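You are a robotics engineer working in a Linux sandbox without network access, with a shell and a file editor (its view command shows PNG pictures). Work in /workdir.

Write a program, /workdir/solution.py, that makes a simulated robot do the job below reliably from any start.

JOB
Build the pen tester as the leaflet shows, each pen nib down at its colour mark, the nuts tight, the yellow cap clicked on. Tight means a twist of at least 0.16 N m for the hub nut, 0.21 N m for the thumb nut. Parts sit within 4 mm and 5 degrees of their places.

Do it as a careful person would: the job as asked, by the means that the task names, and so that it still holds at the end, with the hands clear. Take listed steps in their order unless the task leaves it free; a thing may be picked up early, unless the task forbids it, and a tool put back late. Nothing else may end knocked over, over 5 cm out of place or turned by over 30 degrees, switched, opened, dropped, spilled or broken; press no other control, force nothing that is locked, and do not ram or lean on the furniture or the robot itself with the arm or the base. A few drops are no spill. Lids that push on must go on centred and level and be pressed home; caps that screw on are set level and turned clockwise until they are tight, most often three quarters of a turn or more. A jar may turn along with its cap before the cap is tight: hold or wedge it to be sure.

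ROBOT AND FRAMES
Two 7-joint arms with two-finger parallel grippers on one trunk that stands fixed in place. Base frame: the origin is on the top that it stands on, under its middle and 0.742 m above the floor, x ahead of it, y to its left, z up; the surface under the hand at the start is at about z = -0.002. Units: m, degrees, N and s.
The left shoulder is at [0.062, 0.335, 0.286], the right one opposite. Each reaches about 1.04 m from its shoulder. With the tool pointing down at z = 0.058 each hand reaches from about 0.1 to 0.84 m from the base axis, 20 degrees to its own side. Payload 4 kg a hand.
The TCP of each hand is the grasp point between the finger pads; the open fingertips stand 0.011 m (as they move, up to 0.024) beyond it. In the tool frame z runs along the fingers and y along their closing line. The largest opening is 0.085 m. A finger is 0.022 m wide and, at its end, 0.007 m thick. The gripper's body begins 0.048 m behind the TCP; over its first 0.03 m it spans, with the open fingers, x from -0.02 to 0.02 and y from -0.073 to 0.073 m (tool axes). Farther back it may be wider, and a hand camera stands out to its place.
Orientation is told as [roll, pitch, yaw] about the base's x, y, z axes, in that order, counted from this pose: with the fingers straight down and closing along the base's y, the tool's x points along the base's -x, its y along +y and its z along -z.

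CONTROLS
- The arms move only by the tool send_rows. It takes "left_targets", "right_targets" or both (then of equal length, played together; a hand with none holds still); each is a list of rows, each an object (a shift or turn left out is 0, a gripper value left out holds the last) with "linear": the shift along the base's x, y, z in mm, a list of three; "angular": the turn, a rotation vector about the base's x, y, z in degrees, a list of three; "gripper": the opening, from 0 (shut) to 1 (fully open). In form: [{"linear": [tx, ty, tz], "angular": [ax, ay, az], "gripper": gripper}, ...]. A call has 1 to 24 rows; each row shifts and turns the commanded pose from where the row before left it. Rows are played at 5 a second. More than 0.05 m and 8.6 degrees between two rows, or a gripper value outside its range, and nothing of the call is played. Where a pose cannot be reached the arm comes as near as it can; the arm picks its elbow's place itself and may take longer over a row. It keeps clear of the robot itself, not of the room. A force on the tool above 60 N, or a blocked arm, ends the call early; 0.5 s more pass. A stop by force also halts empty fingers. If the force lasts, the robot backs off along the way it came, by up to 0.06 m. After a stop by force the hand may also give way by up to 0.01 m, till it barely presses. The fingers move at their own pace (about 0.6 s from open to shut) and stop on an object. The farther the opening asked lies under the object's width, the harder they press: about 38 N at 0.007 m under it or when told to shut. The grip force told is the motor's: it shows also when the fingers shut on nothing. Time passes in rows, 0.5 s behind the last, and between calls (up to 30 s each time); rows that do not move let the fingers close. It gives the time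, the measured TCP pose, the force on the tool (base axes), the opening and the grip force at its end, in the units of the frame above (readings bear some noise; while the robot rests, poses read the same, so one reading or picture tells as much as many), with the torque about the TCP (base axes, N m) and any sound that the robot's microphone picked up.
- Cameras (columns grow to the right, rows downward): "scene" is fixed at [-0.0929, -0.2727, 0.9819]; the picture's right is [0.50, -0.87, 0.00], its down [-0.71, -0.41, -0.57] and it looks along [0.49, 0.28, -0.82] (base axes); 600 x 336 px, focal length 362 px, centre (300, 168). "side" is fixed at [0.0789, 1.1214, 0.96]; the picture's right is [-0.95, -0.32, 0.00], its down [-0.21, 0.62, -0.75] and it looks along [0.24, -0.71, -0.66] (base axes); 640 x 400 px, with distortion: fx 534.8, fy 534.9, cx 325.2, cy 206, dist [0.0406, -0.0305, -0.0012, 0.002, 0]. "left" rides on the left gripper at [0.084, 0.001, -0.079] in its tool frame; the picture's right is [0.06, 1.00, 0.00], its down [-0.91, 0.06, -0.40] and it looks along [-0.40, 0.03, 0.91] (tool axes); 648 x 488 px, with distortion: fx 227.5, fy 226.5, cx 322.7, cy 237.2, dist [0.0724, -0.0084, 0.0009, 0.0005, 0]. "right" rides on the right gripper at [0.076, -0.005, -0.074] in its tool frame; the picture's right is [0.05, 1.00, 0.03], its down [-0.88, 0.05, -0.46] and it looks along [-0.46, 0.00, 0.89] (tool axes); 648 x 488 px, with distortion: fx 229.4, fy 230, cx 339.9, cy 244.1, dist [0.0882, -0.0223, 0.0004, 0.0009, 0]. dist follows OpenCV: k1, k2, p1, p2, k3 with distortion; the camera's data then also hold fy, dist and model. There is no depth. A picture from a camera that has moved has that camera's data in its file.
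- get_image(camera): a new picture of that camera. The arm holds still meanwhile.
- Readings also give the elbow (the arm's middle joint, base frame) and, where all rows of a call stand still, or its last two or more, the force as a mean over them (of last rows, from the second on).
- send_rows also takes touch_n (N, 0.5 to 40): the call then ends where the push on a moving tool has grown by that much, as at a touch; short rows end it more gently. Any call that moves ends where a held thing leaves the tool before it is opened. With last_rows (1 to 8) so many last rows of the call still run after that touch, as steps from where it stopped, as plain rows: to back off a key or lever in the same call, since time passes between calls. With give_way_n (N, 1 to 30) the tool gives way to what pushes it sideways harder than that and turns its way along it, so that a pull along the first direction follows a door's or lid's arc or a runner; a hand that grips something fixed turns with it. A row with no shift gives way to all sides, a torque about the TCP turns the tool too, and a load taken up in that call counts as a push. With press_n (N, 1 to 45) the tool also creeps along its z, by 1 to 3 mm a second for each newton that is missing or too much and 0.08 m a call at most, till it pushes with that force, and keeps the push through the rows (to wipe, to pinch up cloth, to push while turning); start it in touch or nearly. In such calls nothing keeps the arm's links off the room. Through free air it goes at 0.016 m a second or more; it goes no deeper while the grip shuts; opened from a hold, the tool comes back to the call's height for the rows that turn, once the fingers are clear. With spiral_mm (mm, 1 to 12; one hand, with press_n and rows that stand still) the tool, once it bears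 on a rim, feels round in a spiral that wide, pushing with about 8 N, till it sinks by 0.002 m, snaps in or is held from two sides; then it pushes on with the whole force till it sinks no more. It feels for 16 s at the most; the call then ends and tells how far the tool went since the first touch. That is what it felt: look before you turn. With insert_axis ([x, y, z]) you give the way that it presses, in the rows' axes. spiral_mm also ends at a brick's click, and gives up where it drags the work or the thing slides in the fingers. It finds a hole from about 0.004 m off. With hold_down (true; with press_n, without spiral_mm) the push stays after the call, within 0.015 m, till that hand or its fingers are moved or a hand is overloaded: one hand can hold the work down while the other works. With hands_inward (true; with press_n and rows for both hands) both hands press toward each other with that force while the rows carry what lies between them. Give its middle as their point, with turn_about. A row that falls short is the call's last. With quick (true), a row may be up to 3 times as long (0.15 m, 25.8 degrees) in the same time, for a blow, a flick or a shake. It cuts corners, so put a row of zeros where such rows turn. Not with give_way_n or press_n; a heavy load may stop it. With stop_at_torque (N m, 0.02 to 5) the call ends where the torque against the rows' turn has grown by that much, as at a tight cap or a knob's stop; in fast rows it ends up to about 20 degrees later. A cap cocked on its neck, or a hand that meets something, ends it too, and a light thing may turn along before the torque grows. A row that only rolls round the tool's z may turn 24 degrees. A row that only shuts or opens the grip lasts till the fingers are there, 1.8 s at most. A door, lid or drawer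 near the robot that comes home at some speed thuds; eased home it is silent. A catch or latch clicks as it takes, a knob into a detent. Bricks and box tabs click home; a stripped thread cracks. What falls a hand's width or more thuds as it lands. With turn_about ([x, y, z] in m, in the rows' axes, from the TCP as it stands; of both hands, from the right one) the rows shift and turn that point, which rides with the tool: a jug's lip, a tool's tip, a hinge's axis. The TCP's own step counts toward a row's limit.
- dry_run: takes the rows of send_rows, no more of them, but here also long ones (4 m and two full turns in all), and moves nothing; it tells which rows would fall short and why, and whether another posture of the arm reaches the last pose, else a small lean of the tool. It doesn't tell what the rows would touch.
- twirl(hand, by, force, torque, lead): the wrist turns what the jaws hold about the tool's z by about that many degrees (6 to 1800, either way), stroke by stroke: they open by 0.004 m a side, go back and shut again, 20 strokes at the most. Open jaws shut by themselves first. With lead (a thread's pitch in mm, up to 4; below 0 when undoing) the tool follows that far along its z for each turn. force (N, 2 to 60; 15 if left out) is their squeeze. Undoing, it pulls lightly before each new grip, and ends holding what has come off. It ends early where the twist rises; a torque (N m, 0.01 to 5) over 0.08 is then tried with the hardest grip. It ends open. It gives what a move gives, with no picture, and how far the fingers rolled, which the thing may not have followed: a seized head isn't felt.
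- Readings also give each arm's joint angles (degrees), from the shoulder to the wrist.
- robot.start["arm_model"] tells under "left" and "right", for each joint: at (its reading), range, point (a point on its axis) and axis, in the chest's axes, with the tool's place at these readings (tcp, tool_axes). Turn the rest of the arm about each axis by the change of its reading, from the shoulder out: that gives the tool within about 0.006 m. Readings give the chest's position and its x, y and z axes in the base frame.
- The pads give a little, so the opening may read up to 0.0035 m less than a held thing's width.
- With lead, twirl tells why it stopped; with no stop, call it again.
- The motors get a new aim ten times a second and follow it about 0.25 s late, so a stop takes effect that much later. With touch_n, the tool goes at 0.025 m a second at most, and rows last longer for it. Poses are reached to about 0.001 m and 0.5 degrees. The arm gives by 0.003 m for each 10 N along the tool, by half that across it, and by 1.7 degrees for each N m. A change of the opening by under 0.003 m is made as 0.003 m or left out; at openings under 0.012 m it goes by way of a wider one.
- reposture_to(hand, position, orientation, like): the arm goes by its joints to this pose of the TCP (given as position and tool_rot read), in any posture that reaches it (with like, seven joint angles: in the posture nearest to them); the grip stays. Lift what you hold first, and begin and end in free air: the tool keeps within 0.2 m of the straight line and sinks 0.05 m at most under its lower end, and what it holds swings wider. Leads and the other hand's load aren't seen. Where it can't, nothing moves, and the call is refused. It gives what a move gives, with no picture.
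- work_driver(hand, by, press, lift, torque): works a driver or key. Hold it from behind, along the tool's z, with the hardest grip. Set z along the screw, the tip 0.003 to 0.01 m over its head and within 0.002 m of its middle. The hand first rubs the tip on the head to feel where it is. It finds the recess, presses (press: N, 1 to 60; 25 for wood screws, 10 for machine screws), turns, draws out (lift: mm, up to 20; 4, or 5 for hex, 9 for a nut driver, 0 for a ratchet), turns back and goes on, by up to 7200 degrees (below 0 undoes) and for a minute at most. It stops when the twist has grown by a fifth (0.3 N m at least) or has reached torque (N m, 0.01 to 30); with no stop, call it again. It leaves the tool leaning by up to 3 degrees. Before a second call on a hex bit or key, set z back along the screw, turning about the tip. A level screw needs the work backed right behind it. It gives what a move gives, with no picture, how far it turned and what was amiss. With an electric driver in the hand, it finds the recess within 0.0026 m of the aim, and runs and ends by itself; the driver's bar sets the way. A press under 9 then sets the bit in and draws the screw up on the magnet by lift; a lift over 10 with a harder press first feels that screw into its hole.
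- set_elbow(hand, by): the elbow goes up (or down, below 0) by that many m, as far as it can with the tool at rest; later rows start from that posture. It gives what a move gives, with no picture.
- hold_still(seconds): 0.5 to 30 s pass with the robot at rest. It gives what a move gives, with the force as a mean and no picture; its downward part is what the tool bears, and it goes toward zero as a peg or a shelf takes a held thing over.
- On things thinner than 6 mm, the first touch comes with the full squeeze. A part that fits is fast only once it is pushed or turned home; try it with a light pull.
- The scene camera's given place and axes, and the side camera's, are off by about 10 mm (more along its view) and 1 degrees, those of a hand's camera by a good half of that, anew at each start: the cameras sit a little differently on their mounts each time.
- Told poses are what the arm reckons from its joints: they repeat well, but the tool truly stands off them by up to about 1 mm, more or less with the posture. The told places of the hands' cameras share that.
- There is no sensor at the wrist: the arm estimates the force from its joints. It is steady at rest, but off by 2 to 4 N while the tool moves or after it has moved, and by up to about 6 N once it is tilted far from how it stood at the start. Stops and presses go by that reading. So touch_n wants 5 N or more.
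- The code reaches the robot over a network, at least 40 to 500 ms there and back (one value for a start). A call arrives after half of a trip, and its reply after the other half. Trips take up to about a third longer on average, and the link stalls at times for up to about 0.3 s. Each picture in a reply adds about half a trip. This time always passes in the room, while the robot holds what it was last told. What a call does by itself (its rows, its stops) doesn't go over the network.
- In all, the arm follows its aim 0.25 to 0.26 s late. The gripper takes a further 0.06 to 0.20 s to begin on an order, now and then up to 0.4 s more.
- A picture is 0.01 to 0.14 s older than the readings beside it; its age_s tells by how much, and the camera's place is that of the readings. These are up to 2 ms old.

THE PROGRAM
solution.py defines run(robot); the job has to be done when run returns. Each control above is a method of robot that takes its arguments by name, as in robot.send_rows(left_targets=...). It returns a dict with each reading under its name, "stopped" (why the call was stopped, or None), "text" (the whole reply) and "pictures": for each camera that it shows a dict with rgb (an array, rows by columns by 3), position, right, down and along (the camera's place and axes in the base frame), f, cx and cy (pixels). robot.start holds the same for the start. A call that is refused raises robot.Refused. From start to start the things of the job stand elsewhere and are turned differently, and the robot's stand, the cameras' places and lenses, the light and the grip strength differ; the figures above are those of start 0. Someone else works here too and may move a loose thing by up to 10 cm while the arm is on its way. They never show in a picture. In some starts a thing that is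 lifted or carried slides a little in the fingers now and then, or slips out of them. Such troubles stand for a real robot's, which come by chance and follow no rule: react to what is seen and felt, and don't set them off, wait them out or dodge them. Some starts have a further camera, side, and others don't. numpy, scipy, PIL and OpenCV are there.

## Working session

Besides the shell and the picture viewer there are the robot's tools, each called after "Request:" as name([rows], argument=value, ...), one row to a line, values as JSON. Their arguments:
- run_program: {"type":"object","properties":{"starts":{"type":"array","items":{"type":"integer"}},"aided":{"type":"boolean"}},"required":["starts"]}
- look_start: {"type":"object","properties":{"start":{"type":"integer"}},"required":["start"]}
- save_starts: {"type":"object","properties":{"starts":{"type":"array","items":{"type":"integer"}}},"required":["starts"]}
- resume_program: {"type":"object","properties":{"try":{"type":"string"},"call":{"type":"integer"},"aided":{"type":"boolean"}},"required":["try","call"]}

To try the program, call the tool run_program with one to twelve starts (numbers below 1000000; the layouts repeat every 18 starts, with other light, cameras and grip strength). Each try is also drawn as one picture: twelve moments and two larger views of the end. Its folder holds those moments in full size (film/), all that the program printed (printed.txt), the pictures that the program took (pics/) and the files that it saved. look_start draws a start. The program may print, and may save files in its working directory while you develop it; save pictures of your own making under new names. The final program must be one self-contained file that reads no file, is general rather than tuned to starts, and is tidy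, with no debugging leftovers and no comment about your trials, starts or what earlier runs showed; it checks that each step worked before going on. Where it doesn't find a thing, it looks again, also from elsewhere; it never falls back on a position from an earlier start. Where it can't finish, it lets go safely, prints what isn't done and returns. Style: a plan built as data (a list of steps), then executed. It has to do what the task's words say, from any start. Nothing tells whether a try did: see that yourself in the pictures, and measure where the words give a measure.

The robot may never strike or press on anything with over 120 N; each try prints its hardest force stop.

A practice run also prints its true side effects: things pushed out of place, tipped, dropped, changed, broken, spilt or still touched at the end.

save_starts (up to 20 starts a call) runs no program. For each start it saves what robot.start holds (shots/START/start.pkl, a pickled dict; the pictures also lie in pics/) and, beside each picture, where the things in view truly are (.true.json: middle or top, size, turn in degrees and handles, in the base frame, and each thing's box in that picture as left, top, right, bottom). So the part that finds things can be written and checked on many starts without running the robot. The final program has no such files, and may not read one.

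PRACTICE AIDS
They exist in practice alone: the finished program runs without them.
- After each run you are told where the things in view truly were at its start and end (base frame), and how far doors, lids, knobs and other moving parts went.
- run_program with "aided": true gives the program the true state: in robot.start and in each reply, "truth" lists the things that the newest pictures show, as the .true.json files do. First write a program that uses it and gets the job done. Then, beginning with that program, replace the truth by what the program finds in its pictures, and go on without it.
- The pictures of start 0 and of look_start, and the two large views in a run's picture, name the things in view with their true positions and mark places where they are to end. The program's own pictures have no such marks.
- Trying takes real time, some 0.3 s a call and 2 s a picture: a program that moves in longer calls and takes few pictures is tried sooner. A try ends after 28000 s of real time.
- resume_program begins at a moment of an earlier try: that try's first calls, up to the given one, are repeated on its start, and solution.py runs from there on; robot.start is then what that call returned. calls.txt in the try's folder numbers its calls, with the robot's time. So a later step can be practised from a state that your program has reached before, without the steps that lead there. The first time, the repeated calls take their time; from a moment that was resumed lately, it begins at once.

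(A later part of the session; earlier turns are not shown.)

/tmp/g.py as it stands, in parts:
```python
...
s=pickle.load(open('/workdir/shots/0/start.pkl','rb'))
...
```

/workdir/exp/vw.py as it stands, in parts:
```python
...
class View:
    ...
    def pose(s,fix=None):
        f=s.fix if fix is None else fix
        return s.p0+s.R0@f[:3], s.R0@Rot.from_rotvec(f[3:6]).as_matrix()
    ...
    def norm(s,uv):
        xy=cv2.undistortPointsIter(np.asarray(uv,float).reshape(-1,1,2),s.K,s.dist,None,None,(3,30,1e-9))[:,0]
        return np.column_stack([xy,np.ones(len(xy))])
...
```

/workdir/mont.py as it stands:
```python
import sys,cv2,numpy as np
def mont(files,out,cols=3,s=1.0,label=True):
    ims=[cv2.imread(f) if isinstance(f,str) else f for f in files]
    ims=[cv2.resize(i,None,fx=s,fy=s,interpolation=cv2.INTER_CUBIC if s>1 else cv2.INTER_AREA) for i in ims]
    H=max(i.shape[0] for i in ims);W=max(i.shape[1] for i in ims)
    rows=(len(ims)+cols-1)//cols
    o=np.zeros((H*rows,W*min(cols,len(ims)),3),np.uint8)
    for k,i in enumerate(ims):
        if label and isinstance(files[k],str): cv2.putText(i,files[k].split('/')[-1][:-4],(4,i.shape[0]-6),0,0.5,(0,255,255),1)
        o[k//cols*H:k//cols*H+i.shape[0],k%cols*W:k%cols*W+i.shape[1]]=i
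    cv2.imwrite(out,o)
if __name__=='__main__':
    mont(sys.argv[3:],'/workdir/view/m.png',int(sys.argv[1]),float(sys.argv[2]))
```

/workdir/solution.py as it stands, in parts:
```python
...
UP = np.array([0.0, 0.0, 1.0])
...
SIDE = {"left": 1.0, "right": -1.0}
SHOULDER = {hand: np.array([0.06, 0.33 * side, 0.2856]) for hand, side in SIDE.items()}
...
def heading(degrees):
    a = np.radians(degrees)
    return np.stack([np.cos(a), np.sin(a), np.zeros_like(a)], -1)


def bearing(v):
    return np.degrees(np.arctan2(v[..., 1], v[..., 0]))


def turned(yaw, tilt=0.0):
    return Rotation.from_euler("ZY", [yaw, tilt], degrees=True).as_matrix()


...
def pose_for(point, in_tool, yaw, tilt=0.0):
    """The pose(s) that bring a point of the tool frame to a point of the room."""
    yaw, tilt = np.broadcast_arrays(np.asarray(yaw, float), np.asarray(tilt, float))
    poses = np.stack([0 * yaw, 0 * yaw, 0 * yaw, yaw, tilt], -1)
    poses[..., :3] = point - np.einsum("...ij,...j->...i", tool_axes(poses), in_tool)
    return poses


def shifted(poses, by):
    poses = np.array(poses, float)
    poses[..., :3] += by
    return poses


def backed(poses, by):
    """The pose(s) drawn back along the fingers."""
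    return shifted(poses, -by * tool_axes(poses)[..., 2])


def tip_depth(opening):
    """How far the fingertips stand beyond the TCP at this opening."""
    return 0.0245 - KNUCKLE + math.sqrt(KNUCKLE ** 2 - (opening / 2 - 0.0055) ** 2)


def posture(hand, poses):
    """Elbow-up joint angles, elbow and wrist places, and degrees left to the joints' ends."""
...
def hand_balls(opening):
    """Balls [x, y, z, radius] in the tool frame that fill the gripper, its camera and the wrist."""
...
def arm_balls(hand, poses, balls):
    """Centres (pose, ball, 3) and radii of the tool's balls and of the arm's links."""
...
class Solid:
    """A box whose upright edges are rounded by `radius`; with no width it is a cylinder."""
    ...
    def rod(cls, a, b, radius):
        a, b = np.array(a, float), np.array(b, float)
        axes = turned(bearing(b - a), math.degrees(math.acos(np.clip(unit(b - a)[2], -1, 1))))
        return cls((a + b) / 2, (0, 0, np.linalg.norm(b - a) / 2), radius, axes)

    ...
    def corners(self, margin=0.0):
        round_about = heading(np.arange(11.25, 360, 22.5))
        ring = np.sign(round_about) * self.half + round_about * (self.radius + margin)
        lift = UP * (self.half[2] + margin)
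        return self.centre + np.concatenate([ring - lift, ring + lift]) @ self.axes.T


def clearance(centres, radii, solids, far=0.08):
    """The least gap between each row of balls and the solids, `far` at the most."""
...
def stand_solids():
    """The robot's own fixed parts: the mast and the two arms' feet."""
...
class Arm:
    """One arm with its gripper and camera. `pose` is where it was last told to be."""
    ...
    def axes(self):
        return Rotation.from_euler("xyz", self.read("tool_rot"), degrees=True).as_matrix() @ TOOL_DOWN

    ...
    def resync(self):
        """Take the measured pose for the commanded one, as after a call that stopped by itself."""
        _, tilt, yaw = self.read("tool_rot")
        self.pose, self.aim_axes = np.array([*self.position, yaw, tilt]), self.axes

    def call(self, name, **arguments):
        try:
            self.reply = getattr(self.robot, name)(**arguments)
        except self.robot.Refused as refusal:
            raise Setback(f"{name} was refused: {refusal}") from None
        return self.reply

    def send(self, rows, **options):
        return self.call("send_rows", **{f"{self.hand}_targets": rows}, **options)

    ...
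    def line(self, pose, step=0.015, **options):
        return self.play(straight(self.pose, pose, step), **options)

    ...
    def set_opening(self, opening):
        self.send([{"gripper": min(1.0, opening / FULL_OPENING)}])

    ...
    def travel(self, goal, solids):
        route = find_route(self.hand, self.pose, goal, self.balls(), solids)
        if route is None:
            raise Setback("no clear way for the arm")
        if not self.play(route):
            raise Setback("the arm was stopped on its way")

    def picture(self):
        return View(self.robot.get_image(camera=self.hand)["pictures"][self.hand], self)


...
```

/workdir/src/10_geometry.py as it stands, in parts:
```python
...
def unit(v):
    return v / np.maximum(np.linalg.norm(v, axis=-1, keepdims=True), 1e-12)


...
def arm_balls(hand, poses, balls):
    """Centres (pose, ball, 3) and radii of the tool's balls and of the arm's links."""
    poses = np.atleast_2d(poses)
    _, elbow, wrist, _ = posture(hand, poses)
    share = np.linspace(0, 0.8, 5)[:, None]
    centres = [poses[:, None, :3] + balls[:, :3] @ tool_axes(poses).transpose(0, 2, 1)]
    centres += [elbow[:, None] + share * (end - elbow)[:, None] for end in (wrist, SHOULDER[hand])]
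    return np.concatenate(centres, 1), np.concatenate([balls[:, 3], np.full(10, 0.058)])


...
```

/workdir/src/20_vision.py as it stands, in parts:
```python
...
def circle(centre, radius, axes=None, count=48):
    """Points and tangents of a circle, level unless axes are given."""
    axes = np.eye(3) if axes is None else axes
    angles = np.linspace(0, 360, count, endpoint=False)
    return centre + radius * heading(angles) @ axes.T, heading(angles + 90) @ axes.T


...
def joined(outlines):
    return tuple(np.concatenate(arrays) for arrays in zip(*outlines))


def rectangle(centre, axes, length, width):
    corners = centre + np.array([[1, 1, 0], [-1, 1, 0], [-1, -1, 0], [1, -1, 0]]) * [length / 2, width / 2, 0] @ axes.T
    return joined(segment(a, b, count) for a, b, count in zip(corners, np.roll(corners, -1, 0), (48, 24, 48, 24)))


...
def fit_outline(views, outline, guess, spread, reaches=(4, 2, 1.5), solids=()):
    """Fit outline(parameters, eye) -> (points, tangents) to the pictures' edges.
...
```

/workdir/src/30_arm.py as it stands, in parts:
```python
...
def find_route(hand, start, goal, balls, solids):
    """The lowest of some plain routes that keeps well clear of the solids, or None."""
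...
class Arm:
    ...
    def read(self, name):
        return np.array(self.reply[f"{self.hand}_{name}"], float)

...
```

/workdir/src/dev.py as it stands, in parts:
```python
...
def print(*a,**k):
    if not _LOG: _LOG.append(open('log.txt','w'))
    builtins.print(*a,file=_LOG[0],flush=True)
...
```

View /workdir/view/a.png

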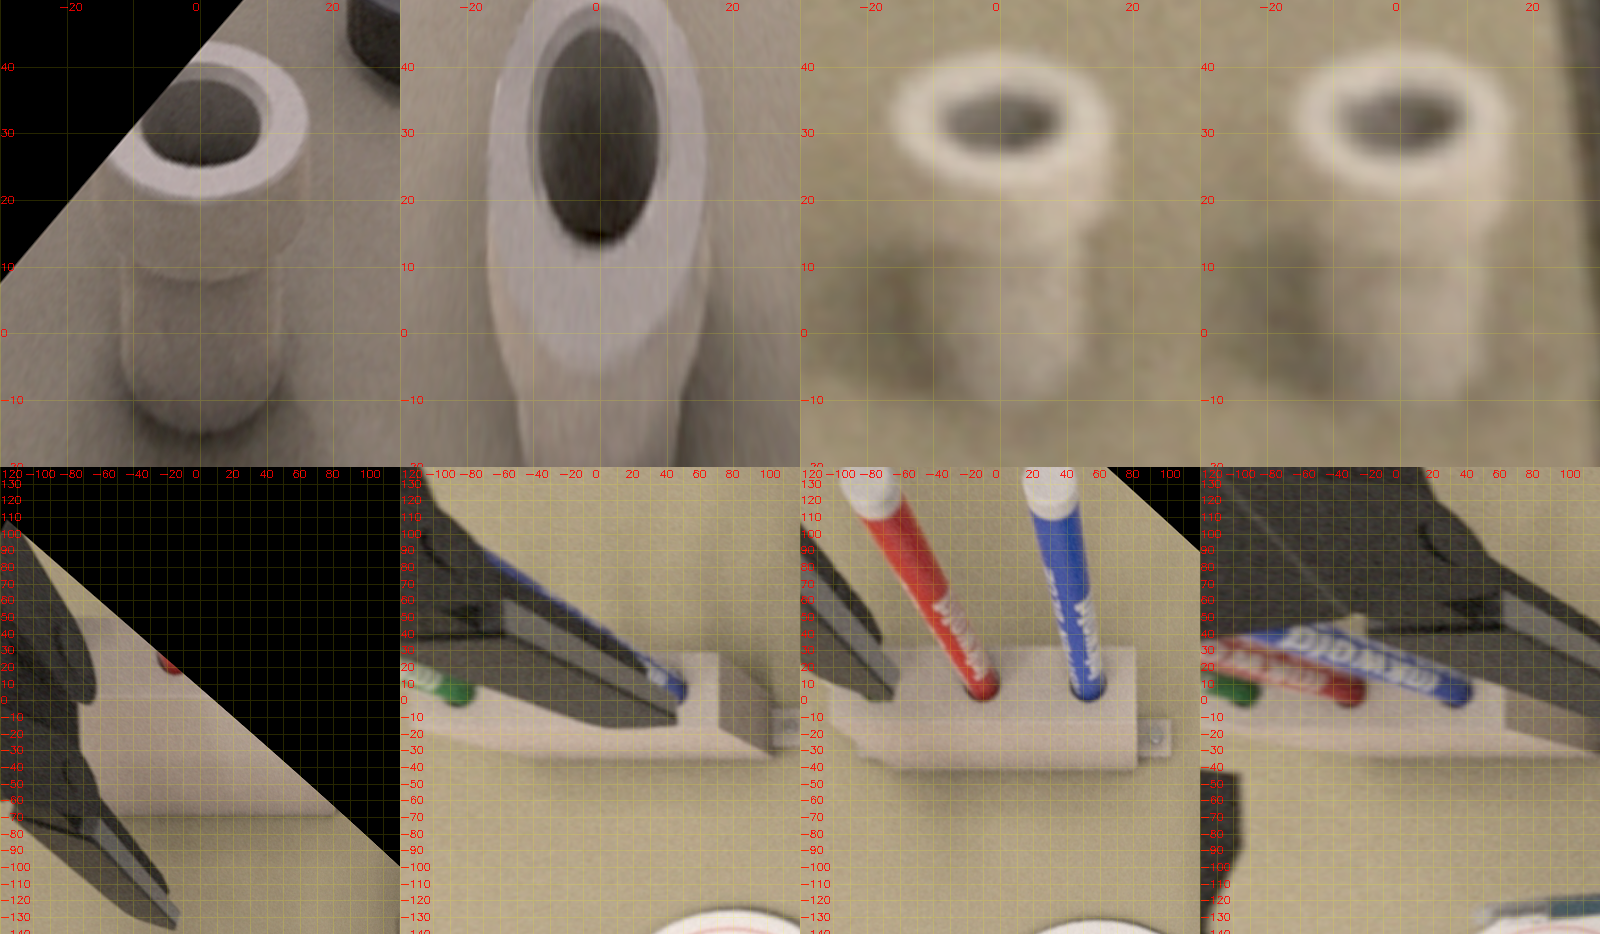

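```bash
cd /workdir; cat > exp/e6.py <<'E'
Kind = namedtuple("Kind", "body rings grip_depth")
KINDS = {
    "bearing": Kind(((0.018, 0.012),), (0.018, 0.0061), 0.009),
    "wheel": Kind(((0.020, 0.0265),), (0.0151, 0.0054), 0.018),
    "plate": Kind(((0.016, 0.018), (0.09, 0.024)), (0.0157, 0.0059), 0.015),
    "cap": Kind(((0.009, 0.016),), (0.0078,), 0.012),
    "hub nut": Kind(((0.0162, 0.0135),), (0.016, 0.005), 0.010),
    "pillar": Kind(((0.012, 0.075),), (0.0119, 0.0061), 0.026),
    "bridge": Kind(((0.022, 0.012),), (), 0.010),
    "thumb nut": Kind(((0.015, 0.0135),), (0.0149, 0.005), 0.010),
    "bush": Kind(((0.015, 0.013), (0.011, 0.034)), (0.0146, 0.0099), 0.011),
    "pen": Kind(((0.0078, 0.138),), (0.0079,), 0.026),
    "weight": Kind(((0.014, 0.024),), (0.0131,), 0.018),
}
HOLES = ((-0.125, 0.0059), (-0.078, 0.0119), (-0.040, 0.0119), (0.059, 0.0119), (0.125, 0.0059))
S=1.076; Z=-0.004
class Part:
    def __init__(s,kind,top,yaw=0.):
        s.kind=kind; s.k=KINDS[kind]; s.h=s.k.body[-1][1]*S; s.r=s.k.body[0][0]*S
        s.top=np.array([*top[:2],Z+s.h if len(top)==2 else top[2]]); s.axes=turned(yaw)
    def outline(s,top,axes):
        if s.kind=='bridge': return joined([rectangle(top,axes,0.286*S,0.044*S)]+[circle(top+axes[:,0]*x*S,r*S,axes) for x,r in HOLES])
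        return joined(circle(top,r*S,axes) for r in s.k.rings)
    def solids(s):
        if s.kind=='bridge': return [Solid(s.top-UP*s.h/2,np.array([0.143,0.022,0.006])*S,0,s.axes)]
        o=[];a=0
        for r,b in s.k.body: o.append(Solid(s.top-UP*(a+b)/2*S,(0,0,(b-a)/2*S),r*S)); a=b
        return o
    def balls(s):
        if s.kind=='bridge': return np.array([(x,y,-.006,.007) for x in np.linspace(-.137,.137,15) for y in (-.016,.016)])*S
        if s.kind=='plate': return np.array([(*(heading(a)*.086)[:2],-.021,.004) for a in np.arange(0,360,15.)])*S
        return np.array([(0,0,-z,s.r) for z in np.arange(s.h-s.r,-s.r,-s.r)])
    def fit(s,views,sp,reach=(4,2,1.5,1)):
        f=lambda p,e:s.outline(s.top+p[:3],cv2.Rodrigues(p[3:])[0]@s.axes)
        return fit_outline(views,f,np.zeros(6),sp,reach)
def run(robot):
    arms={h:Arm(robot,h) for h in SIDE}
    arms['left'].camera_fix[:]=[0.0014,0.0042,-0.0117,0.0014,0.004,-0.0038]; arms['right'].camera_fix[:]=[-0.0049,0.0049,-0.0082,-0.0017,0.0014,0.0016]
    B=np.array([0.3272,0.256,Z+0.036*S]); YAW=-92.42; A=turned(YAW)
    at=lambda x,y,z:B+A@np.array([x,y,z])*S
    fixed=stand_solids()+[Solid(at(0,0,-.018),np.array([.15,.1,.018])*S,0,A),Solid((0.4575,0.57,0.027),(.09,.025,.032),0,A),
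        Solid(at(0,0.2+0.083,-.036+.13)+0,(.24,.17,.01),0,A@Rotation.from_euler('x',57,degrees=True).as_matrix())]
    fixed+=[Solid.rod(at(x,y,0),at(x,y,h),.005*S) for x,y,h in((0,0,.048),(-.125,0,.1),(.125,0,.1),(.0862,-.0698,.035))]
    table=Solid((0,0,Z-1),(3,3,1))
    P=Part
    plan=[(P('bearing',(.3909,-.02)),(0,0,.012),.048),(P('wheel',(.3239,.0258)),(.0862,-.0698,.0265),.035),(P('plate',(.2291,.5215)),(0,0,.036),.048),
      (P('cap',(.4765,.1916)),(.0862,-.0698,.0425),.035),(P('hub nut',(.4255,-.2571)),(0,0,.0495),.048),
      (P('pillar',(.288,.064)),(-.125,0,.075),.1),(P('pillar',(.448,.015)),(.125,0,.075),.1),(P('bridge',(.1689,.009),-94.2),(0,0,.087),.1),
      (P('thumb nut',(.2727,-.1495)),(.125,0,.1005),.1),
      (P('bush',(.306,-.228)),(.059,0,.1),.087),(P('bush',(.306,.804)),(-.04,0,.1),.087),(P('bush',(.497,.674)),(-.078,0,.1),.087),
      (P('pen',(.4615,.629,.1497)),(.059,0,.156),.1),(P('pen',(.457,.5112,.1497)),(-.04,0,.156),.1),(P('pen',(.4595,.57,.1497)),(-.078,0,.156),.1),
      (P('weight',(.1635,.2129)),(.059,0,.162),.156),(P('weight',(.055,.6)),(-.04,0,.162),.156)]
    def solids(arm,skip=None,other=True):
        o=fixed+[x for p,_,_ in plan if p is not skip for x in p.solids()]
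        if other:
            b=[a for a in arms.values() if a is not arm][0]; _,e,w,_=posture(b.hand,b.pose)
            o+=[Solid.rod(SHOULDER[b.hand],e,.06),Solid.rod(e,w,.06),Solid.rod(w,backed(b.pose,-.02)[:3],.1)]
        return o
    park={'left':np.array([0.1,0.62,0.33,-95,0.]),'right':np.array([0.1,-0.62,0.33,95,0.])}
    for h,a in arms.items(): a.travel(park[h],solids(a))
    for part,seat,entry in plan:
        print('=====',part.kind,'call',REC.n)
        seat=at(*seat); entry=at(0,0,entry)[2]; w=2*part.r; op=w+0.016
        best=None
        for arm in arms.values():
            yaws=np.arange(0,360,10.) if part.kind!='bridge' else bearing(part.axes[:,0])+np.array([0,180.])
            d=tip_depth(w)-part.k.grip_depth*S
            g=pose_for(part.top,[0,0,d],yaws); sl=posture(arm.hand,g)[3]
            sg=np.minimum(clearance(*arm_balls(arm.hand,g,hand_balls(op)),solids(arm,part,False),.02)*1000,2*sl)+0.01*sl
            p=pose_for(seat,[0,0,d],yaws+(YAW-bearing(part.axes[:,0]))); sl=posture(arm.hand,p)[3]
            sp=np.minimum(clearance(*arm_balls(arm.hand,p,hand_balls(op)),[s for s in solids(arm,part,False) if s.corners()[:,2].max()>seat[2]-part.k.grip_depth*S and np.linalg.norm((s.centre-seat)[:2])>.003],.02)*1000,2*sl)+0.01*sl
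            sc=np.minimum(sg[:,None],sp[None])+0.1*(sg[:,None]+sp[None])-0.002*np.abs(posture(arm.hand,g)[0][:,6,None]-posture(arm.hand,p)[0][None,:,6])
            if part.kind=='bridge': sc-=1000*(1-np.eye(2))
            i,j=np.unravel_index(sc.argmax(),sc.shape)
            if best is None or sc[i,j]>best[0]: best=(sc[i,j],arm,g[i],p[j])
        sc,arm,g,p=best; print('plan',sc,arm.hand,g,p)
        for a in arms.values():
            if a is not arm and np.linalg.norm(a.pose[:3]-park[a.hand][:3])>.01: a.travel(park[a.hand],solids(a))
        try:
            arm.set_opening(op+0.0); arm.travel(backed(g,.05),solids(arm)+[table])
            x,q=part.fit([arm.picture()],[.003,.003,.0001,1e-4,1e-4,.02]); print('pre',x[:3]*1000,np.degrees(x[3:]),q)
            part.top+=x[:3]; part.axes=cv2.Rodrigues(x[3:])[0]@part.axes; g[:3]+=x[:3]
            if part.kind=='bridge': g[3]+=np.degrees(x[5])
            arm.line(g); arm.set_opening(0)
            def inhand(n):
                x,q=part.fit([arm.picture()],[.003,.003,.003,.05,.05,.02]); print(n,'tool',x[:3]@arm.axes*1000,np.degrees(x[3:]@arm.axes),round(q,2)); return x
            x0=inhand('gripped'); print('width',arm.opening,w)
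            t,ax=(part.top-arm.position)@arm.axes,arm.axes.T@part.axes; t[1]=0
            bl=part.balls(); arm.load=np.column_stack([t+bl[:,:3]@ax.T,bl[:,3]])
            arm.line(shifted(g,UP*(.075 if part.kind=='pen' else .03)))
            p=pose_for(seat,t,p[3]); hover=shifted(p,UP*(entry+part.h-seat[2]+.015))
            arm.travel(hover,solids(arm,part)+[table])
            part.top,part.axes=arm.position+arm.axes@t,arm.axes@ax
            inhand('hover')
            print('err',(part.top-seat)*1000)
            arm.line(shifted(p,-UP*.004),step=.005,touch_n=8)
            above=lambda:(arm.position+arm.axes@t-seat)*1000
            print('ABOVE',above())
            if 'nut' in part.kind:
                for _ in range(2):
                    r=arm.call('twirl',hand=arm.hand,by=1800,force=20,torque=.3,lead=1.25); print(r['text'],above())
                    if r['stopped']: break
                arm.resync(); arm.picture()
            elif part.kind=='cap':
                for f in (15,30,45):
                    r=arm.send([{}]*5,press_n=f); print('ABOVE',above(),list(r))
                    if 'click' in r['text']: break
                arm.resync(); arm.picture()
            elif above()[2]>(6 if part.kind!='weight' else 12):
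                arm.picture()
                r=arm.send([{}]*5,press_n=10,spiral_mm=4); print(r['text']); print('ABOVE',above()); arm.resync()
            arm.set_opening(w+.01); arm.line(shifted(arm.pose,UP*.06))
            part.top,part.axes=seat.copy(),A
            x,q=part.fit([arm.picture()],[.0003,.0003,.003,.02,.02,.02]); print('placed',x[:3]*1000,np.degrees(x[3:]),q)
        except Setback as e:
            print('SETBACK',e); 
            if len(arm.load): return
        arm.load=np.zeros((0,4))
E
cat src/[0-9]*.py exp/e6.py src/dev.py > solution.py
```

```text
(no output)
```

Request:
run_program(starts=[3], aided=true)

```text
start 3: the program ran to its end; ended at 0 s after 0 calls; force stops 0; side effects: none; picture: runs/006_start3/film.png
truly, at the start (base frame, m): drive wheel middle [0.324, 0.025, 0.01], turned -153.0 degrees; thrust bearing middle [0.39, -0.021, 0.003], turned -128.0 degrees; test plate middle [0.229, 0.521, 0.009], turned 43.0 degrees; pillar middle [0.448, 0.015, 0.037], turned 69.0 degrees; pillar middle [0.288, 0.063, 0.037], turned 157.0 degrees; pen bridge middle [0.168, 0.008, 0.003], turned -94.0 degrees; guide bush middle [0.497, 0.674, 0.015], turned -78.0 degrees; test pen middle [0.458, 0.57, 0.076], turned -92.0 degrees; pen weight middle [0.163, 0.213, 0.009], turned 79.0 degrees; guide bush middle [0.306, 0.804, 0.015], turned -106.0 degrees; test pen middle [0.455, 0.511, 0.076], turned -92.0 degrees; pen weight middle [-0.002, 0.104, 0.009], turned 150.0 degrees; guide bush middle [0.306, -0.228, 0.015], turned 48.0 degrees; test pen middle [0.46, 0.629, 0.076], turned -92.0 degrees; pen weight middle [0.055, 0.6, 0.009], turned 101.0 degrees; shaft cap middle [0.476, 0.191, 0.005], turned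 130.0 degrees
truly, at the end (base frame, m): drive wheel middle [0.324, 0.025, 0.01], turned -153.0 degrees; thrust bearing middle [0.39, -0.021, 0.003], turned -128.0 degrees; test plate middle [0.229, 0.521, 0.009], turned 43.0 degrees; pillar middle [0.448, 0.015, 0.037], turned 69.0 degrees; pillar middle [0.288, 0.063, 0.037], turned 157.0 degrees; pen bridge middle [0.168, 0.008, 0.003], turned -94.0 degrees; guide bush middle [0.497, 0.674, 0.015], turned -78.0 degrees; test pen middle [0.458, 0.57, 0.076], turned -92.0 degrees; pen weight middle [0.163, 0.213, 0.009], turned 79.0 degrees; guide bush middle [0.306, 0.804, 0.015], turned -106.0 degrees; test pen middle [0.455, 0.511, 0.076], turned -92.0 degrees; pen weight middle [-0.002, 0.104, 0.009], turned 150.0 degrees; guide bush middle [0.306, -0.228, 0.015], turned 48.0 degrees; test pen middle [0.46, 0.629, 0.076], turned -92.0 degrees; pen weight middle [0.055, 0.6, 0.009], turned 101.0 degrees; shaft cap middle [0.476, 0.191, 0.005], turned 130.0 degrees
Traceback (most recent call last):
  File "solution.py", line 728, in run
    try: _run(REC)
         ~~~~^^^^^
  File "solution.py", line 632, in run
    for h,a in arms.items(): a.travel(park[h],solids(a))
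                             ~~~~~~~~^^^^^^^^^^^^^^^^^^^
  File "solution.py", line 562, in travel
    raise Setback("no clear way for the arm")
<run_path>.Setback: no clear way for the arm

real 0 cpu 0
```

```bash
cd /workdir; cat > t.py <<'E'
from lib import *
s=pickle.load(open('shots/3/start.pkl','rb'))
arms={h:Arm(types.SimpleNamespace(start=s),h) for h in SIDE}
park={'left':np.array([0.1,0.62,0.33,-95,0.]),'right':np.array([0.1,-0.62,0.33,95,0.])}
for h,a in arms.items():
    print(h,a.pose,posture(h,a.pose),a.read('joint angles'),posture(h,park[h]))
    print(find_route(h,a.pose,park[h],a.balls(),stand_solids()))
    b=[x for x in arms.values() if a is not x][0]; _,e,w,_=posture(b.hand,b.pose)
    o=[Solid.rod(SHOULDER[b.hand],e,.06),Solid.rod(e,w,.06),Solid.rod(w,backed(b.pose,-.02)[:3],.1)]
    print(clearance(*arm_balls(h,np.array([a.pose,park[h]]),a.balls()),o))
E
python3 t.py
```

```text
left [0.3442 0.1516 0.3904 0.     0.    ] (array([ 32.1176,   2.9028,   0.    ,  88.1838,   0.    ,  88.9134, 147.8824]), array([0.078 , 0.3187, 0.7059]), array([0.3442, 0.1516, 0.6999]), np.float64(20.11759996912852)) [ 10.    3.9 -23.7  87.6   1.6  88.9 146.3] (array([-82.1467,  -1.9618,  -0.    , 104.2055,   0.    ,  77.7564,  -2.8533]), array([0.058 , 0.3157, 0.7062]), array([0.1   , 0.62  , 0.6395]), np.float64(36.24364057568634))
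None
[0.08 0.08]
right [ 0.4299 -0.1635  0.3371  0.     -0.1   ] (array([ 24.2649,  13.0053,   0.    ,  85.9651,   0.0416,  80.9385, 155.7286]), array([ 0.1463, -0.2911,  0.6956]), array([ 0.4294, -0.1635,  0.6466]), np.float64(12.271418151428747)) [ -6.6  17.5 -42.1  84.9  11.7  82.1 144.2] (array([-82.1467,  -1.9618,  -0.    , 104.2055,  -0.    ,  77.7564,  -2.8533]), array([ 0.058 , -0.3157,  0.7062]), array([ 0.1   , -0.62  ,  0.6395]), np.float64(36.24364057568634))
None
[0.08 0.08]
```

```bash
cd /workdir; python3 - <<'E'
import re
p='src/10_geometry.py'; s=open(p).read()
s=s.replace('''    share = np.linspace(0, 0.8, 5)[:, None]
''','''    along = np.linspace(0, 0.24, 5)[:, None]
''').replace("elbow[:, None] + share * (end - elbow)[:, None]","elbow[:, None] + along * unit(end - elbow)[:, None]")
open(p,'w').write(s)
E
python3 t.py | head -30;cat src/[0-9]*.py exp/e6.py src/dev.py > solution.py
```

```text
left [0.3442 0.1516 0.3904 0.     0.    ] (array([ 32.1176,   2.9028,   0.    ,  88.1838,   0.    ,  88.9134, 147.8824]), array([0.078 , 0.3187, 0.7059]), array([0.3442, 0.1516, 0.6999]), np.float64(20.11759996912852)) [ 10.    3.9 -23.7  87.6   1.6  88.9 146.3] (array([-82.1467,  -1.9618,  -0.    , 104.2055,   0.    ,  77.7564,  -2.8533]), array([0.058 , 0.3157, 0.7062]), array([0.1   , 0.62  , 0.6395]), np.float64(36.24364057568634))
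[[   0.3442    0.1516    0.3904    0.        0.    ]
 [   0.3531    0.1692    0.3886    7.7941    0.    ]
 [   0.3609    0.1872    0.3868   15.5882    0.    ]
 [   0.3675    0.2055    0.3851   23.3824    0.    ]
 [   0.3731    0.2242    0.3833   31.1765    0.    ]
 [   0.3776    0.243     0.3815   38.9706    0.    ]
 [   0.3809    0.2621    0.3797   46.7647    0.    ]
 [   0.3831    0.2812    0.378    54.5588    0.    ]
 [   0.3841    0.3003    0.3762   62.3529    0.    ]
 [   0.384     0.3194    0.3744   70.1471    0.    ]
 [   0.3829    0.3384    0.3726   77.9412    0.    ]
 [   0.3806    0.3572    0.3709   85.7353    0.    ]
 [   0.3772    0.3758    0.3691   93.5294    0.    ]
 [   0.3727    0.394     0.3673  101.3235    0.    ]
 [   0.3672    0.4119    0.3655  109.1176    0.    ]
 [   0.3607    0.4294    0.3638  116.9118    0.    ]
 [   0.3532    0.4464    0.362   124.7059    0.    ]
 [   0.3447    0.4628    0.3602  132.5       0.    ]
 [   0.3353    0.4787    0.3584  140.2941    0.    ]
 [   0.325     0.4939    0.3566  148.0882    0.    ]
 [   0.3139    0.5085    0.3549  155.8824    0.    ]
 [   0.3021    0.5222    0.3531  163.6765    0.    ]
 [   0.2894    0.5353    0.3513  171.4706    0.    ]
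 [   0.2761    0.5475    0.3495  179.2647    0.    ]
 [   0.2622    0.5588    0.3478 -172.9412    0.    ]
 [   0.2476    0.5693    0.346  -165.1471    0.    ]
 [   0.2326    0.5788    0.3442 -157.3529    0.    ]
 [   0.217     0.5875    0.3424 -149.5588    0.    ]
 [   0.2011    0.5951    0.3407 -141.7647    0.    ]
```

Request:
run_program(starts=[3], aided=true)

```text
start 3: the program ran to its end; ended at 67 s after 28 calls; force stops 0; side effects: none; picture: runs/007_start3/film.png
truly, at the start (base frame, m): drive wheel middle [0.324, 0.025, 0.01], turned -153.0 degrees; thrust bearing middle [0.39, -0.021, 0.003], turned -128.0 degrees; test plate middle [0.229, 0.521, 0.009], turned 43.0 degrees; pillar middle [0.448, 0.015, 0.037], turned 69.0 degrees; pillar middle [0.288, 0.063, 0.037], turned 157.0 degrees; pen bridge middle [0.168, 0.008, 0.003], turned -94.0 degrees; guide bush middle [0.497, 0.674, 0.015], turned -78.0 degrees; test pen middle [0.458, 0.57, 0.076], turned -92.0 degrees; pen weight middle [0.163, 0.213, 0.009], turned 79.0 degrees; guide bush middle [0.306, 0.804, 0.015], turned -106.0 degrees; test pen middle [0.455, 0.511, 0.076], turned -92.0 degrees; pen weight middle [-0.002, 0.104, 0.009], turned 150.0 degrees; guide bush middle [0.306, -0.228, 0.015], turned 48.0 degrees; test pen middle [0.46, 0.629, 0.076], turned -92.0 degrees; pen weight middle [0.055, 0.6, 0.009], turned 101.0 degrees; shaft cap middle [0.476, 0.191, 0.005], turned 130.0 degrees
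truly, at the end (base frame, m): drive wheel middle [0.237, -0.088, 0.01], turned -155.0 degrees; thrust bearing middle [0.328, 0.256, 0.041], turned -111.0 degrees; test plate middle [0.229, 0.521, 0.009], turned 43.0 degrees; pillar middle [0.448, 0.015, 0.037], turned 69.0 degrees; pillar middle [0.288, 0.063, 0.037], turned 157.0 degrees; pen bridge middle [0.168, 0.008, 0.003], turned -94.0 degrees; guide bush middle [0.497, 0.674, 0.015], turned -78.0 degrees; test pen middle [0.458, 0.57, 0.076], turned -92.0 degrees; pen weight middle [0.163, 0.213, 0.009], turned 79.0 degrees; guide bush middle [0.306, 0.804, 0.015], turned -106.0 degrees; test pen middle [0.455, 0.511, 0.076], turned -92.0 degrees; pen weight middle [-0.002, 0.104, 0.009], turned 150.0 degrees; guide bush middle [0.306, -0.228, 0.015], turned 48.0 degrees; test pen middle [0.46, 0.629, 0.076], turned -92.0 degrees; pen weight middle [0.055, 0.6, 0.009], turned 101.0 degrees; shaft cap middle [0.476, 0.191, 0.005], turned 130.0 degrees
real 39 cpu 0
```

```bash
cd /workdir; cat runs/007_start3/log.txt
```

```text
  #1 t5.5 l 24 [-68.1 395.9 -40.8]   -> [0.2762, 0.5474, 0.3486] [0.4, 0.1, 179.3] F[2.1, -1.5, -0.4] M0.05 w0.0851 g0.2 q[-28, -1, 17, 100, 0, 81, 46] 
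  #2 t8.7 l 12 [-176.1   72.5  -19.5]   -> [0.1003, 0.62, 0.3288] [0.2, 0.1, -95.2] F[1.8, -0.5, -1.1] M0.04 w0.0851 g0.0 q[-47, -4, 34, 105, 2, 78, -5] 
  #3 t14.2 r 24 [-148.4 -410.2   -4.8]   -> [0.2807, -0.5739, 0.3328] [-0.1, 0.2, -179.3] F[0.8, -1.4, -0.6] M0.0 w0.0851 g0.1 q[-44, 3, 4, 99, 0, 78, 49] 
  #4 t17.4 r 12 [-181.5  -46.3   -2.3]   -> [0.0998, -0.6202, 0.3304] [0.0, -0.1, 95.3] F[0.0, -0.8, -1.2] M-0.02 w0.0851 g0.0 q[-60, -3, 22, 105, 1, 78, -4] 
===== bearing call 4
plan 24.40771525894254 right [  0.3909  -0.02     0.022  180.       0.    ] [  0.3272   0.256    0.0608 197.58     0.    ]
  #5 t18.8 r 1 [0 0 0] [54.7]  -> [0.0997, -0.6202, 0.3304] [0.0, -0.1, 95.2] F[-0.1, -0.8, -1.3] M0.0 w0.0551 g0.0 q[-60, -3, 22, 105, 1, 78, -4] 
  #6 t24.6 r 24 [ 363.8  389.9 -197.8]   -> [0.4638, -0.2296, 0.1326] [0.1, 0.0, -168.4] F[1.0, -0.5, -0.6] M-0.07 w0.0551 g0.1 q[1, 28, -18, 107, 12, 47, -14] 
  #7 t28.2 r 14 [-72.9 210.1 -60.2]   -> [0.3909, -0.02, 0.0724] [-0.1, 0.0, -179.8] F[1.2, 0.8, -1.3] M-0.01 w0.0551 g0.0 q[35, 38, -12, 103, 11, 40, -52] 
  #8 pic right
pre [-1.2962 -0.7223 -0.0124] [ 0.     -0.      0.0005] 0.9768076737721761
  #9 t30.2 r 4 [ -1.3  -0.7 -50. ]   -> [0.3898, -0.0216, 0.0217] [0.0, -0.1, -179.7] F[0.2, -0.7, 0.2] M0.2 w0.0551 g0.1 q[36, 43, -10, 105, 12, 33, -53] 
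  #10 t32.0 r 1 [0 0 0] [0.0]  -> [0.3899, -0.0215, 0.0222] [0.0, 0.0, -179.7] F[0.0, -1.4, -0.5] M0.14 w0.0383 g43.1 q[36, 43, -10, 105, 12, 33, -53] 
  #11 pic right
gripped tool [-0.8771  0.7719  0.8584] [ 0.9392 -0.1225 -0.    ] 0.89
width 0.0383 0.038736
  #12 t33.6 r 2 [ 0.  0. 30.]   -> [0.3895, -0.0211, 0.0528] [-0.1, 0.0, -179.8] F[2.0, 0.6, -1.3] M-0.15 w0.0383 g43.1 q[36, 39, -11, 104, 11, 37, -52] 
  #13 t38.2 r 19 [-62.1 276.8  75.6]   -> [0.3268, 0.2563, 0.1276] [0.1, -0.1, -162.0] F[1.8, -0.2, -2.1] M-0.18 w0.0383 g42.5 q[60, 56, -15, 52, 12, 74, -54] 
  #14 pic right
hover tool [0.1553 0.4198 0.4036] [ 0.0728 -0.5813 -0.0009] 0.68
err [-0.6928  0.1805 66.6522]
  #15 t42.5 r 15 [  0.    0.  -70.6]  {'touch_n': 8} -> [0.327, 0.2559, 0.0597] [0.0, 0.0, -162.1] F[-0.2, -0.8, 3.6] M0.05 w0.0383 g42.8 q[59, 60, -16, 56, 15, 66, -55] 
ABOVE [-0.478  -0.1898 -1.2484]
  #16 t44.1 r 1 [0 0 0] [48.7]  -> [0.327, 0.2559, 0.0596] [0.1, 0.0, -162.1] F[1.3, 0.4, 0.2] M0.02 w0.0492 g0.1 q[59, 60, -16, 56, 15, 66, -55] 
  #17 t45.7 r 4 [ 0.  0. 60.]   -> [0.3276, 0.2562, 0.1186] [0.0, 0.0, -162.1] F[0.5, 0.4, -0.7] M-0.07 w0.0492 g0.1 q[59, 56, -16, 52, 14, 73, -54] 
  #18 pic right
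placed [-0.0319 -0.1852 -1.0938] [ 0.4319 -0.345   0.0003] 0.804985761642456
===== wheel call 18
plan 24.449372118524906 right [  0.3239   0.0258   0.0274 310.       0.    ] [  0.2482   0.1665   0.0661 -32.42     0.    ]
  #19 t47.3 r 1 [0 0 0] [59.0]  -> [0.3277, 0.256, 0.1177] [0.1, 0.0, -162.1] F[0.6, 0.3, -0.1] M-0.04 w0.0591 g0.0 q[59, 56, -16, 52, 14, 73, -54] 
  #20 t53.0 r 24 [  56.  -318.2   35. ]   -> [0.384, -0.0626, 0.1528] [0.3, 0.1, -94.3] F[-0.1, -0.6, -0.1] M-0.04 w0.0591 g0.0 q[14, 30, -36, 104, 22, 52, 25] 
  #21 t56.1 r 11 [-59.6  87.9 -74.6]   -> [0.3234, 0.025, 0.0776] [-0.1, -0.1, -49.6] F[1.2, 0.1, -0.1] M-0.03 w0.0591 g0.0 q[27, 43, -41, 104, 38, 48, 43] 
  #22 t59.0 r reposture_to    -> [0.3235, 0.0254, 0.0771] [0.0, -0.1, -50.0] F[1.3, -0.4, -0.9] M0.02 w0.0591 g0.0 q[54, 35, 1, 105, -1, 40, 77] 
  #23 pic right
pre [-0.0178 -0.8419 -0.0057] [0.     0.     0.0002] 0.9186650911966959
  #24 t61.0 r 4 [ -0.   -0.8 -50. ]   -> [0.3236, 0.0248, 0.0269] [0.0, 0.0, -50.2] F[-0.2, -1.0, 0.4] M0.13 w0.0591 g0.0 q[53, 41, 0, 107, 0, 32, 77] 
  #25 t62.7 r 1 [0 0 0] [0.0]  -> [0.3237, 0.0249, 0.0274] [0.1, 0.0, -50.2] F[0.0, -1.4, -0.2] M0.14 w0.0419 g42.5 q[53, 41, 0, 107, 0, 32, 77] 
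  #26 pic right
gripped tool [-0.9644  0.2138 -0.3168] [0.0435 0.0391 0.0001] 0.16
width 0.0419 0.04304
  #27 t64.3 r 2 [ 0.  0. 30.]   -> [0.3239, 0.0249, 0.0577] [0.1, 0.0, -50.2] F[-0.4, -0.7, -0.8] M-0.08 w0.0419 g42.9 q[53, 37, 0, 106, 0, 36, 76] 
  #28 t66.8 r 17 [-75.7 141.6  61.5]   -> [0.1721, -0.0527, 0.1141] [0.3, -0.3, -34.0] F[0.9, -0.2, 0.3] M0.01 w0.0 g20.7 q[64, 18, -5, 129, 4, 33, 74] ['stopped in row 9 (right hand): the held thing left the tool; the commanded pose is now the measured one']
SETBACK the arm was stopped on its way
```

```bash
cd /workdir; ls runs/007_start3/pics; python3 mont.py 3 1 $(ls runs/007_start3/pics/*right.png | tail -6)
```

```text
000_left.json
000_left.png
000_right.json
000_right.png
000_scene.json
000_scene.png
000_side.json
000_side.png
011_right.json
011_right.png
015_right.json
015_right.png
019_right.json
019_right.png
024_right.json
024_right.png
031_right.json
031_right.png
034_right.json
034_right.png
```

View /workdir/view/m.png

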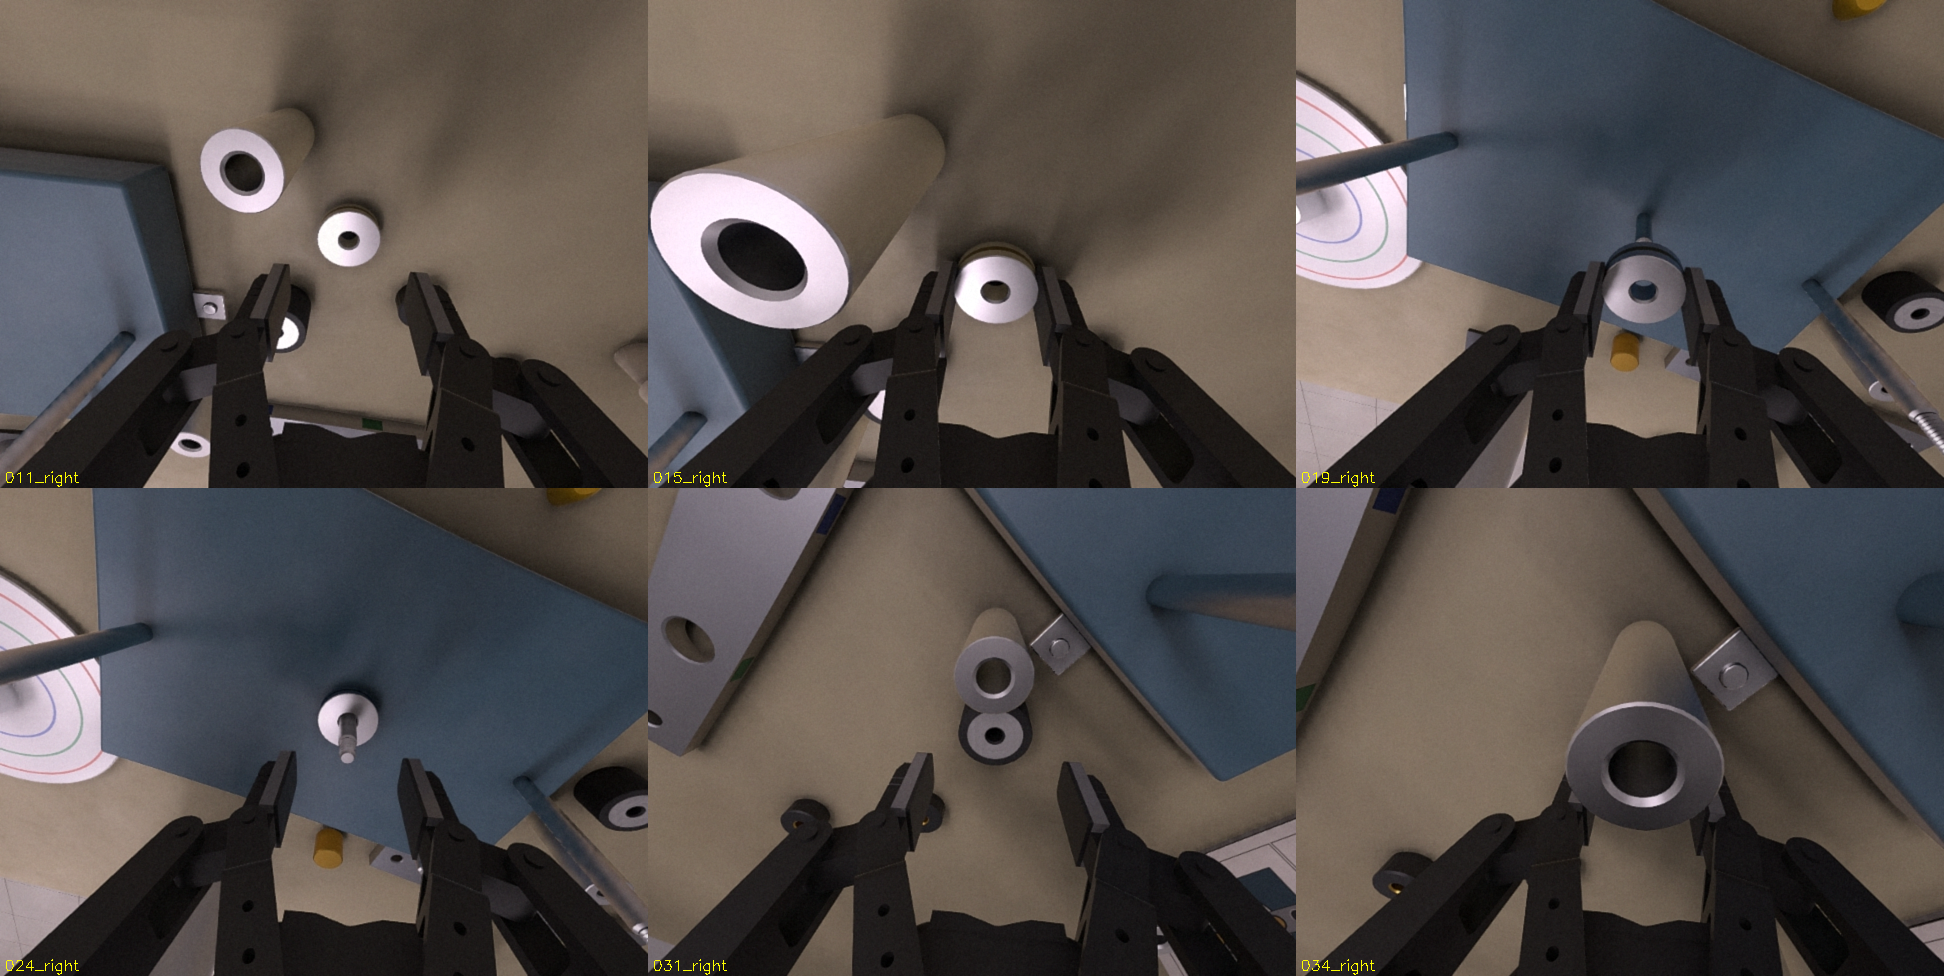

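```bash
cd /workdir; python3 - <<'E'
p='exp/e6.py'; s=open(p).read()
s=s.replace('''    for part,seat,entry in plan:
''','''    todo=list(plan); fails=0
    while todo:
        item=todo.pop(0); part,seat,entry=item
''').replace('''            if len(arm.load): return
''','''            fails+=1
            if fails>6: return
            arm.load=np.zeros((0,4)); arm.line(shifted(arm.pose,UP*.1),opening=.085); T=[]
            for c in ('scene','side',arm.hand): robot.get_image(camera=c); T+=REC.truth
            T=[t for t in T if t['name'].endswith(part.kind) and all(p is part or np.linalg.norm(p.top[:2]-t['centre'][:2])>.006 for p,_,_ in plan)]; print(T[:1])
            if T and T[0]['tilt']<5: part.top=np.array(T[0]['centre'])+UP*part.h/2; part.axes=turned(T[0]['yaw']); todo.insert(0,item)
''')
open(p,'w').write(s)
E
cat src/[0-9]*.py exp/e6.py src/dev.py > solution.py; python3 -c "
import pickle;l=pickle.load(open('runs/007_start3/log.pkl','rb'));print(l[8][2]['truth'][:2]); print(list(l[-1][2]))"
```

```text
[{'name': 'drive wheel', 'centre': [0.324, 0.025, 0.01], 'size': [0.043, 0.043, 0.028], 'yaw': -153.0, 'tilt': 0, 'foot_top_z': [-0.004, 0.024]}, {'name': 'thrust bearing', 'centre': [0.39, -0.021, 0.003], 'size': [0.039, 0.039, 0.013], 'yaw': -128.0, 'tilt': 0, 'foot_top_z': [-0.004, 0.009]}]
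['stopped', 'text', 't', 'left_position', 'left_tool_rot', 'left_wrist_force', 'left_moment', 'left_grip_width', 'left_finger_force', 'left_joint angles', 'left_elbow', 'right_position', 'right_tool_rot', 'right_wrist_force', 'right_moment', 'right_grip_width', 'right_finger_force', 'right_joint angles', 'right_elbow', "right joints allow a turn about the tool's z of", 'chest position', 'chest axes', 'stopped in row 9 (right hand)', 'truth', 'pictures']
```

Request:
run_program(starts=[3], aided=true)

```text
start 3: the program ran to its end; ended at 632 s after 203 calls; force stops 0; side effects: none; picture: runs/008_start3/film.png
truly, at the start (base frame, m): drive wheel middle [0.324, 0.025, 0.01], turned -153.0 degrees; thrust bearing middle [0.39, -0.021, 0.003], turned -128.0 degrees; test plate middle [0.229, 0.521, 0.009], turned 43.0 degrees; pillar middle [0.448, 0.015, 0.037], turned 69.0 degrees; pillar middle [0.288, 0.063, 0.037], turned 157.0 degrees; pen bridge middle [0.168, 0.008, 0.003], turned -94.0 degrees; guide bush middle [0.497, 0.674, 0.015], turned -78.0 degrees; test pen middle [0.458, 0.57, 0.076], turned -92.0 degrees; pen weight middle [0.163, 0.213, 0.009], turned 79.0 degrees; guide bush middle [0.306, 0.804, 0.015], turned -106.0 degrees; test pen middle [0.455, 0.511, 0.076], turned -92.0 degrees; pen weight middle [-0.002, 0.104, 0.009], turned 150.0 degrees; guide bush middle [0.306, -0.228, 0.015], turned 48.0 degrees; test pen middle [0.46, 0.629, 0.076], turned -92.0 degrees; pen weight middle [0.055, 0.6, 0.009], turned 101.0 degrees; shaft cap middle [0.476, 0.191, 0.005], turned 130.0 degrees
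truly, at the end (base frame, m): drive wheel middle [0.248, 0.166, 0.048], turned -136.0 degrees; test plate middle [0.327, 0.256, 0.06], turned -18.0 degrees; pillar middle [0.322, 0.121, 0.075], turned 87.0 degrees; pillar middle [0.333, 0.39, 0.075], turned -150.0 degrees; pen bridge middle [0.328, 0.256, 0.121], turned -93.0 degrees; guide bush middle [0.497, 0.674, 0.015], turned -78.0 degrees; test pen middle [0.458, 0.57, 0.076], turned -92.0 degrees; pen weight middle [0.163, 0.213, 0.009], turned 79.0 degrees; guide bush middle [0.306, 0.804, 0.015], turned -106.0 degrees; test pen middle [0.455, 0.511, 0.076], turned -92.0 degrees; pen weight middle [-0.002, 0.104, 0.009], turned 150.0 degrees; guide bush middle [0.306, -0.228, 0.015], turned 48.0 degrees; test pen middle [0.46, 0.629, 0.076], turned -92.0 degrees; pen weight middle [0.055, 0.6, 0.009], turned 101.0 degrees; shaft cap middle [0.248, 0.167, 0.071], turned 146.0 degrees; hub nut middle [0.327, 0.256, 0.082], turned -178.0 degrees
real 427 cpu 3
```

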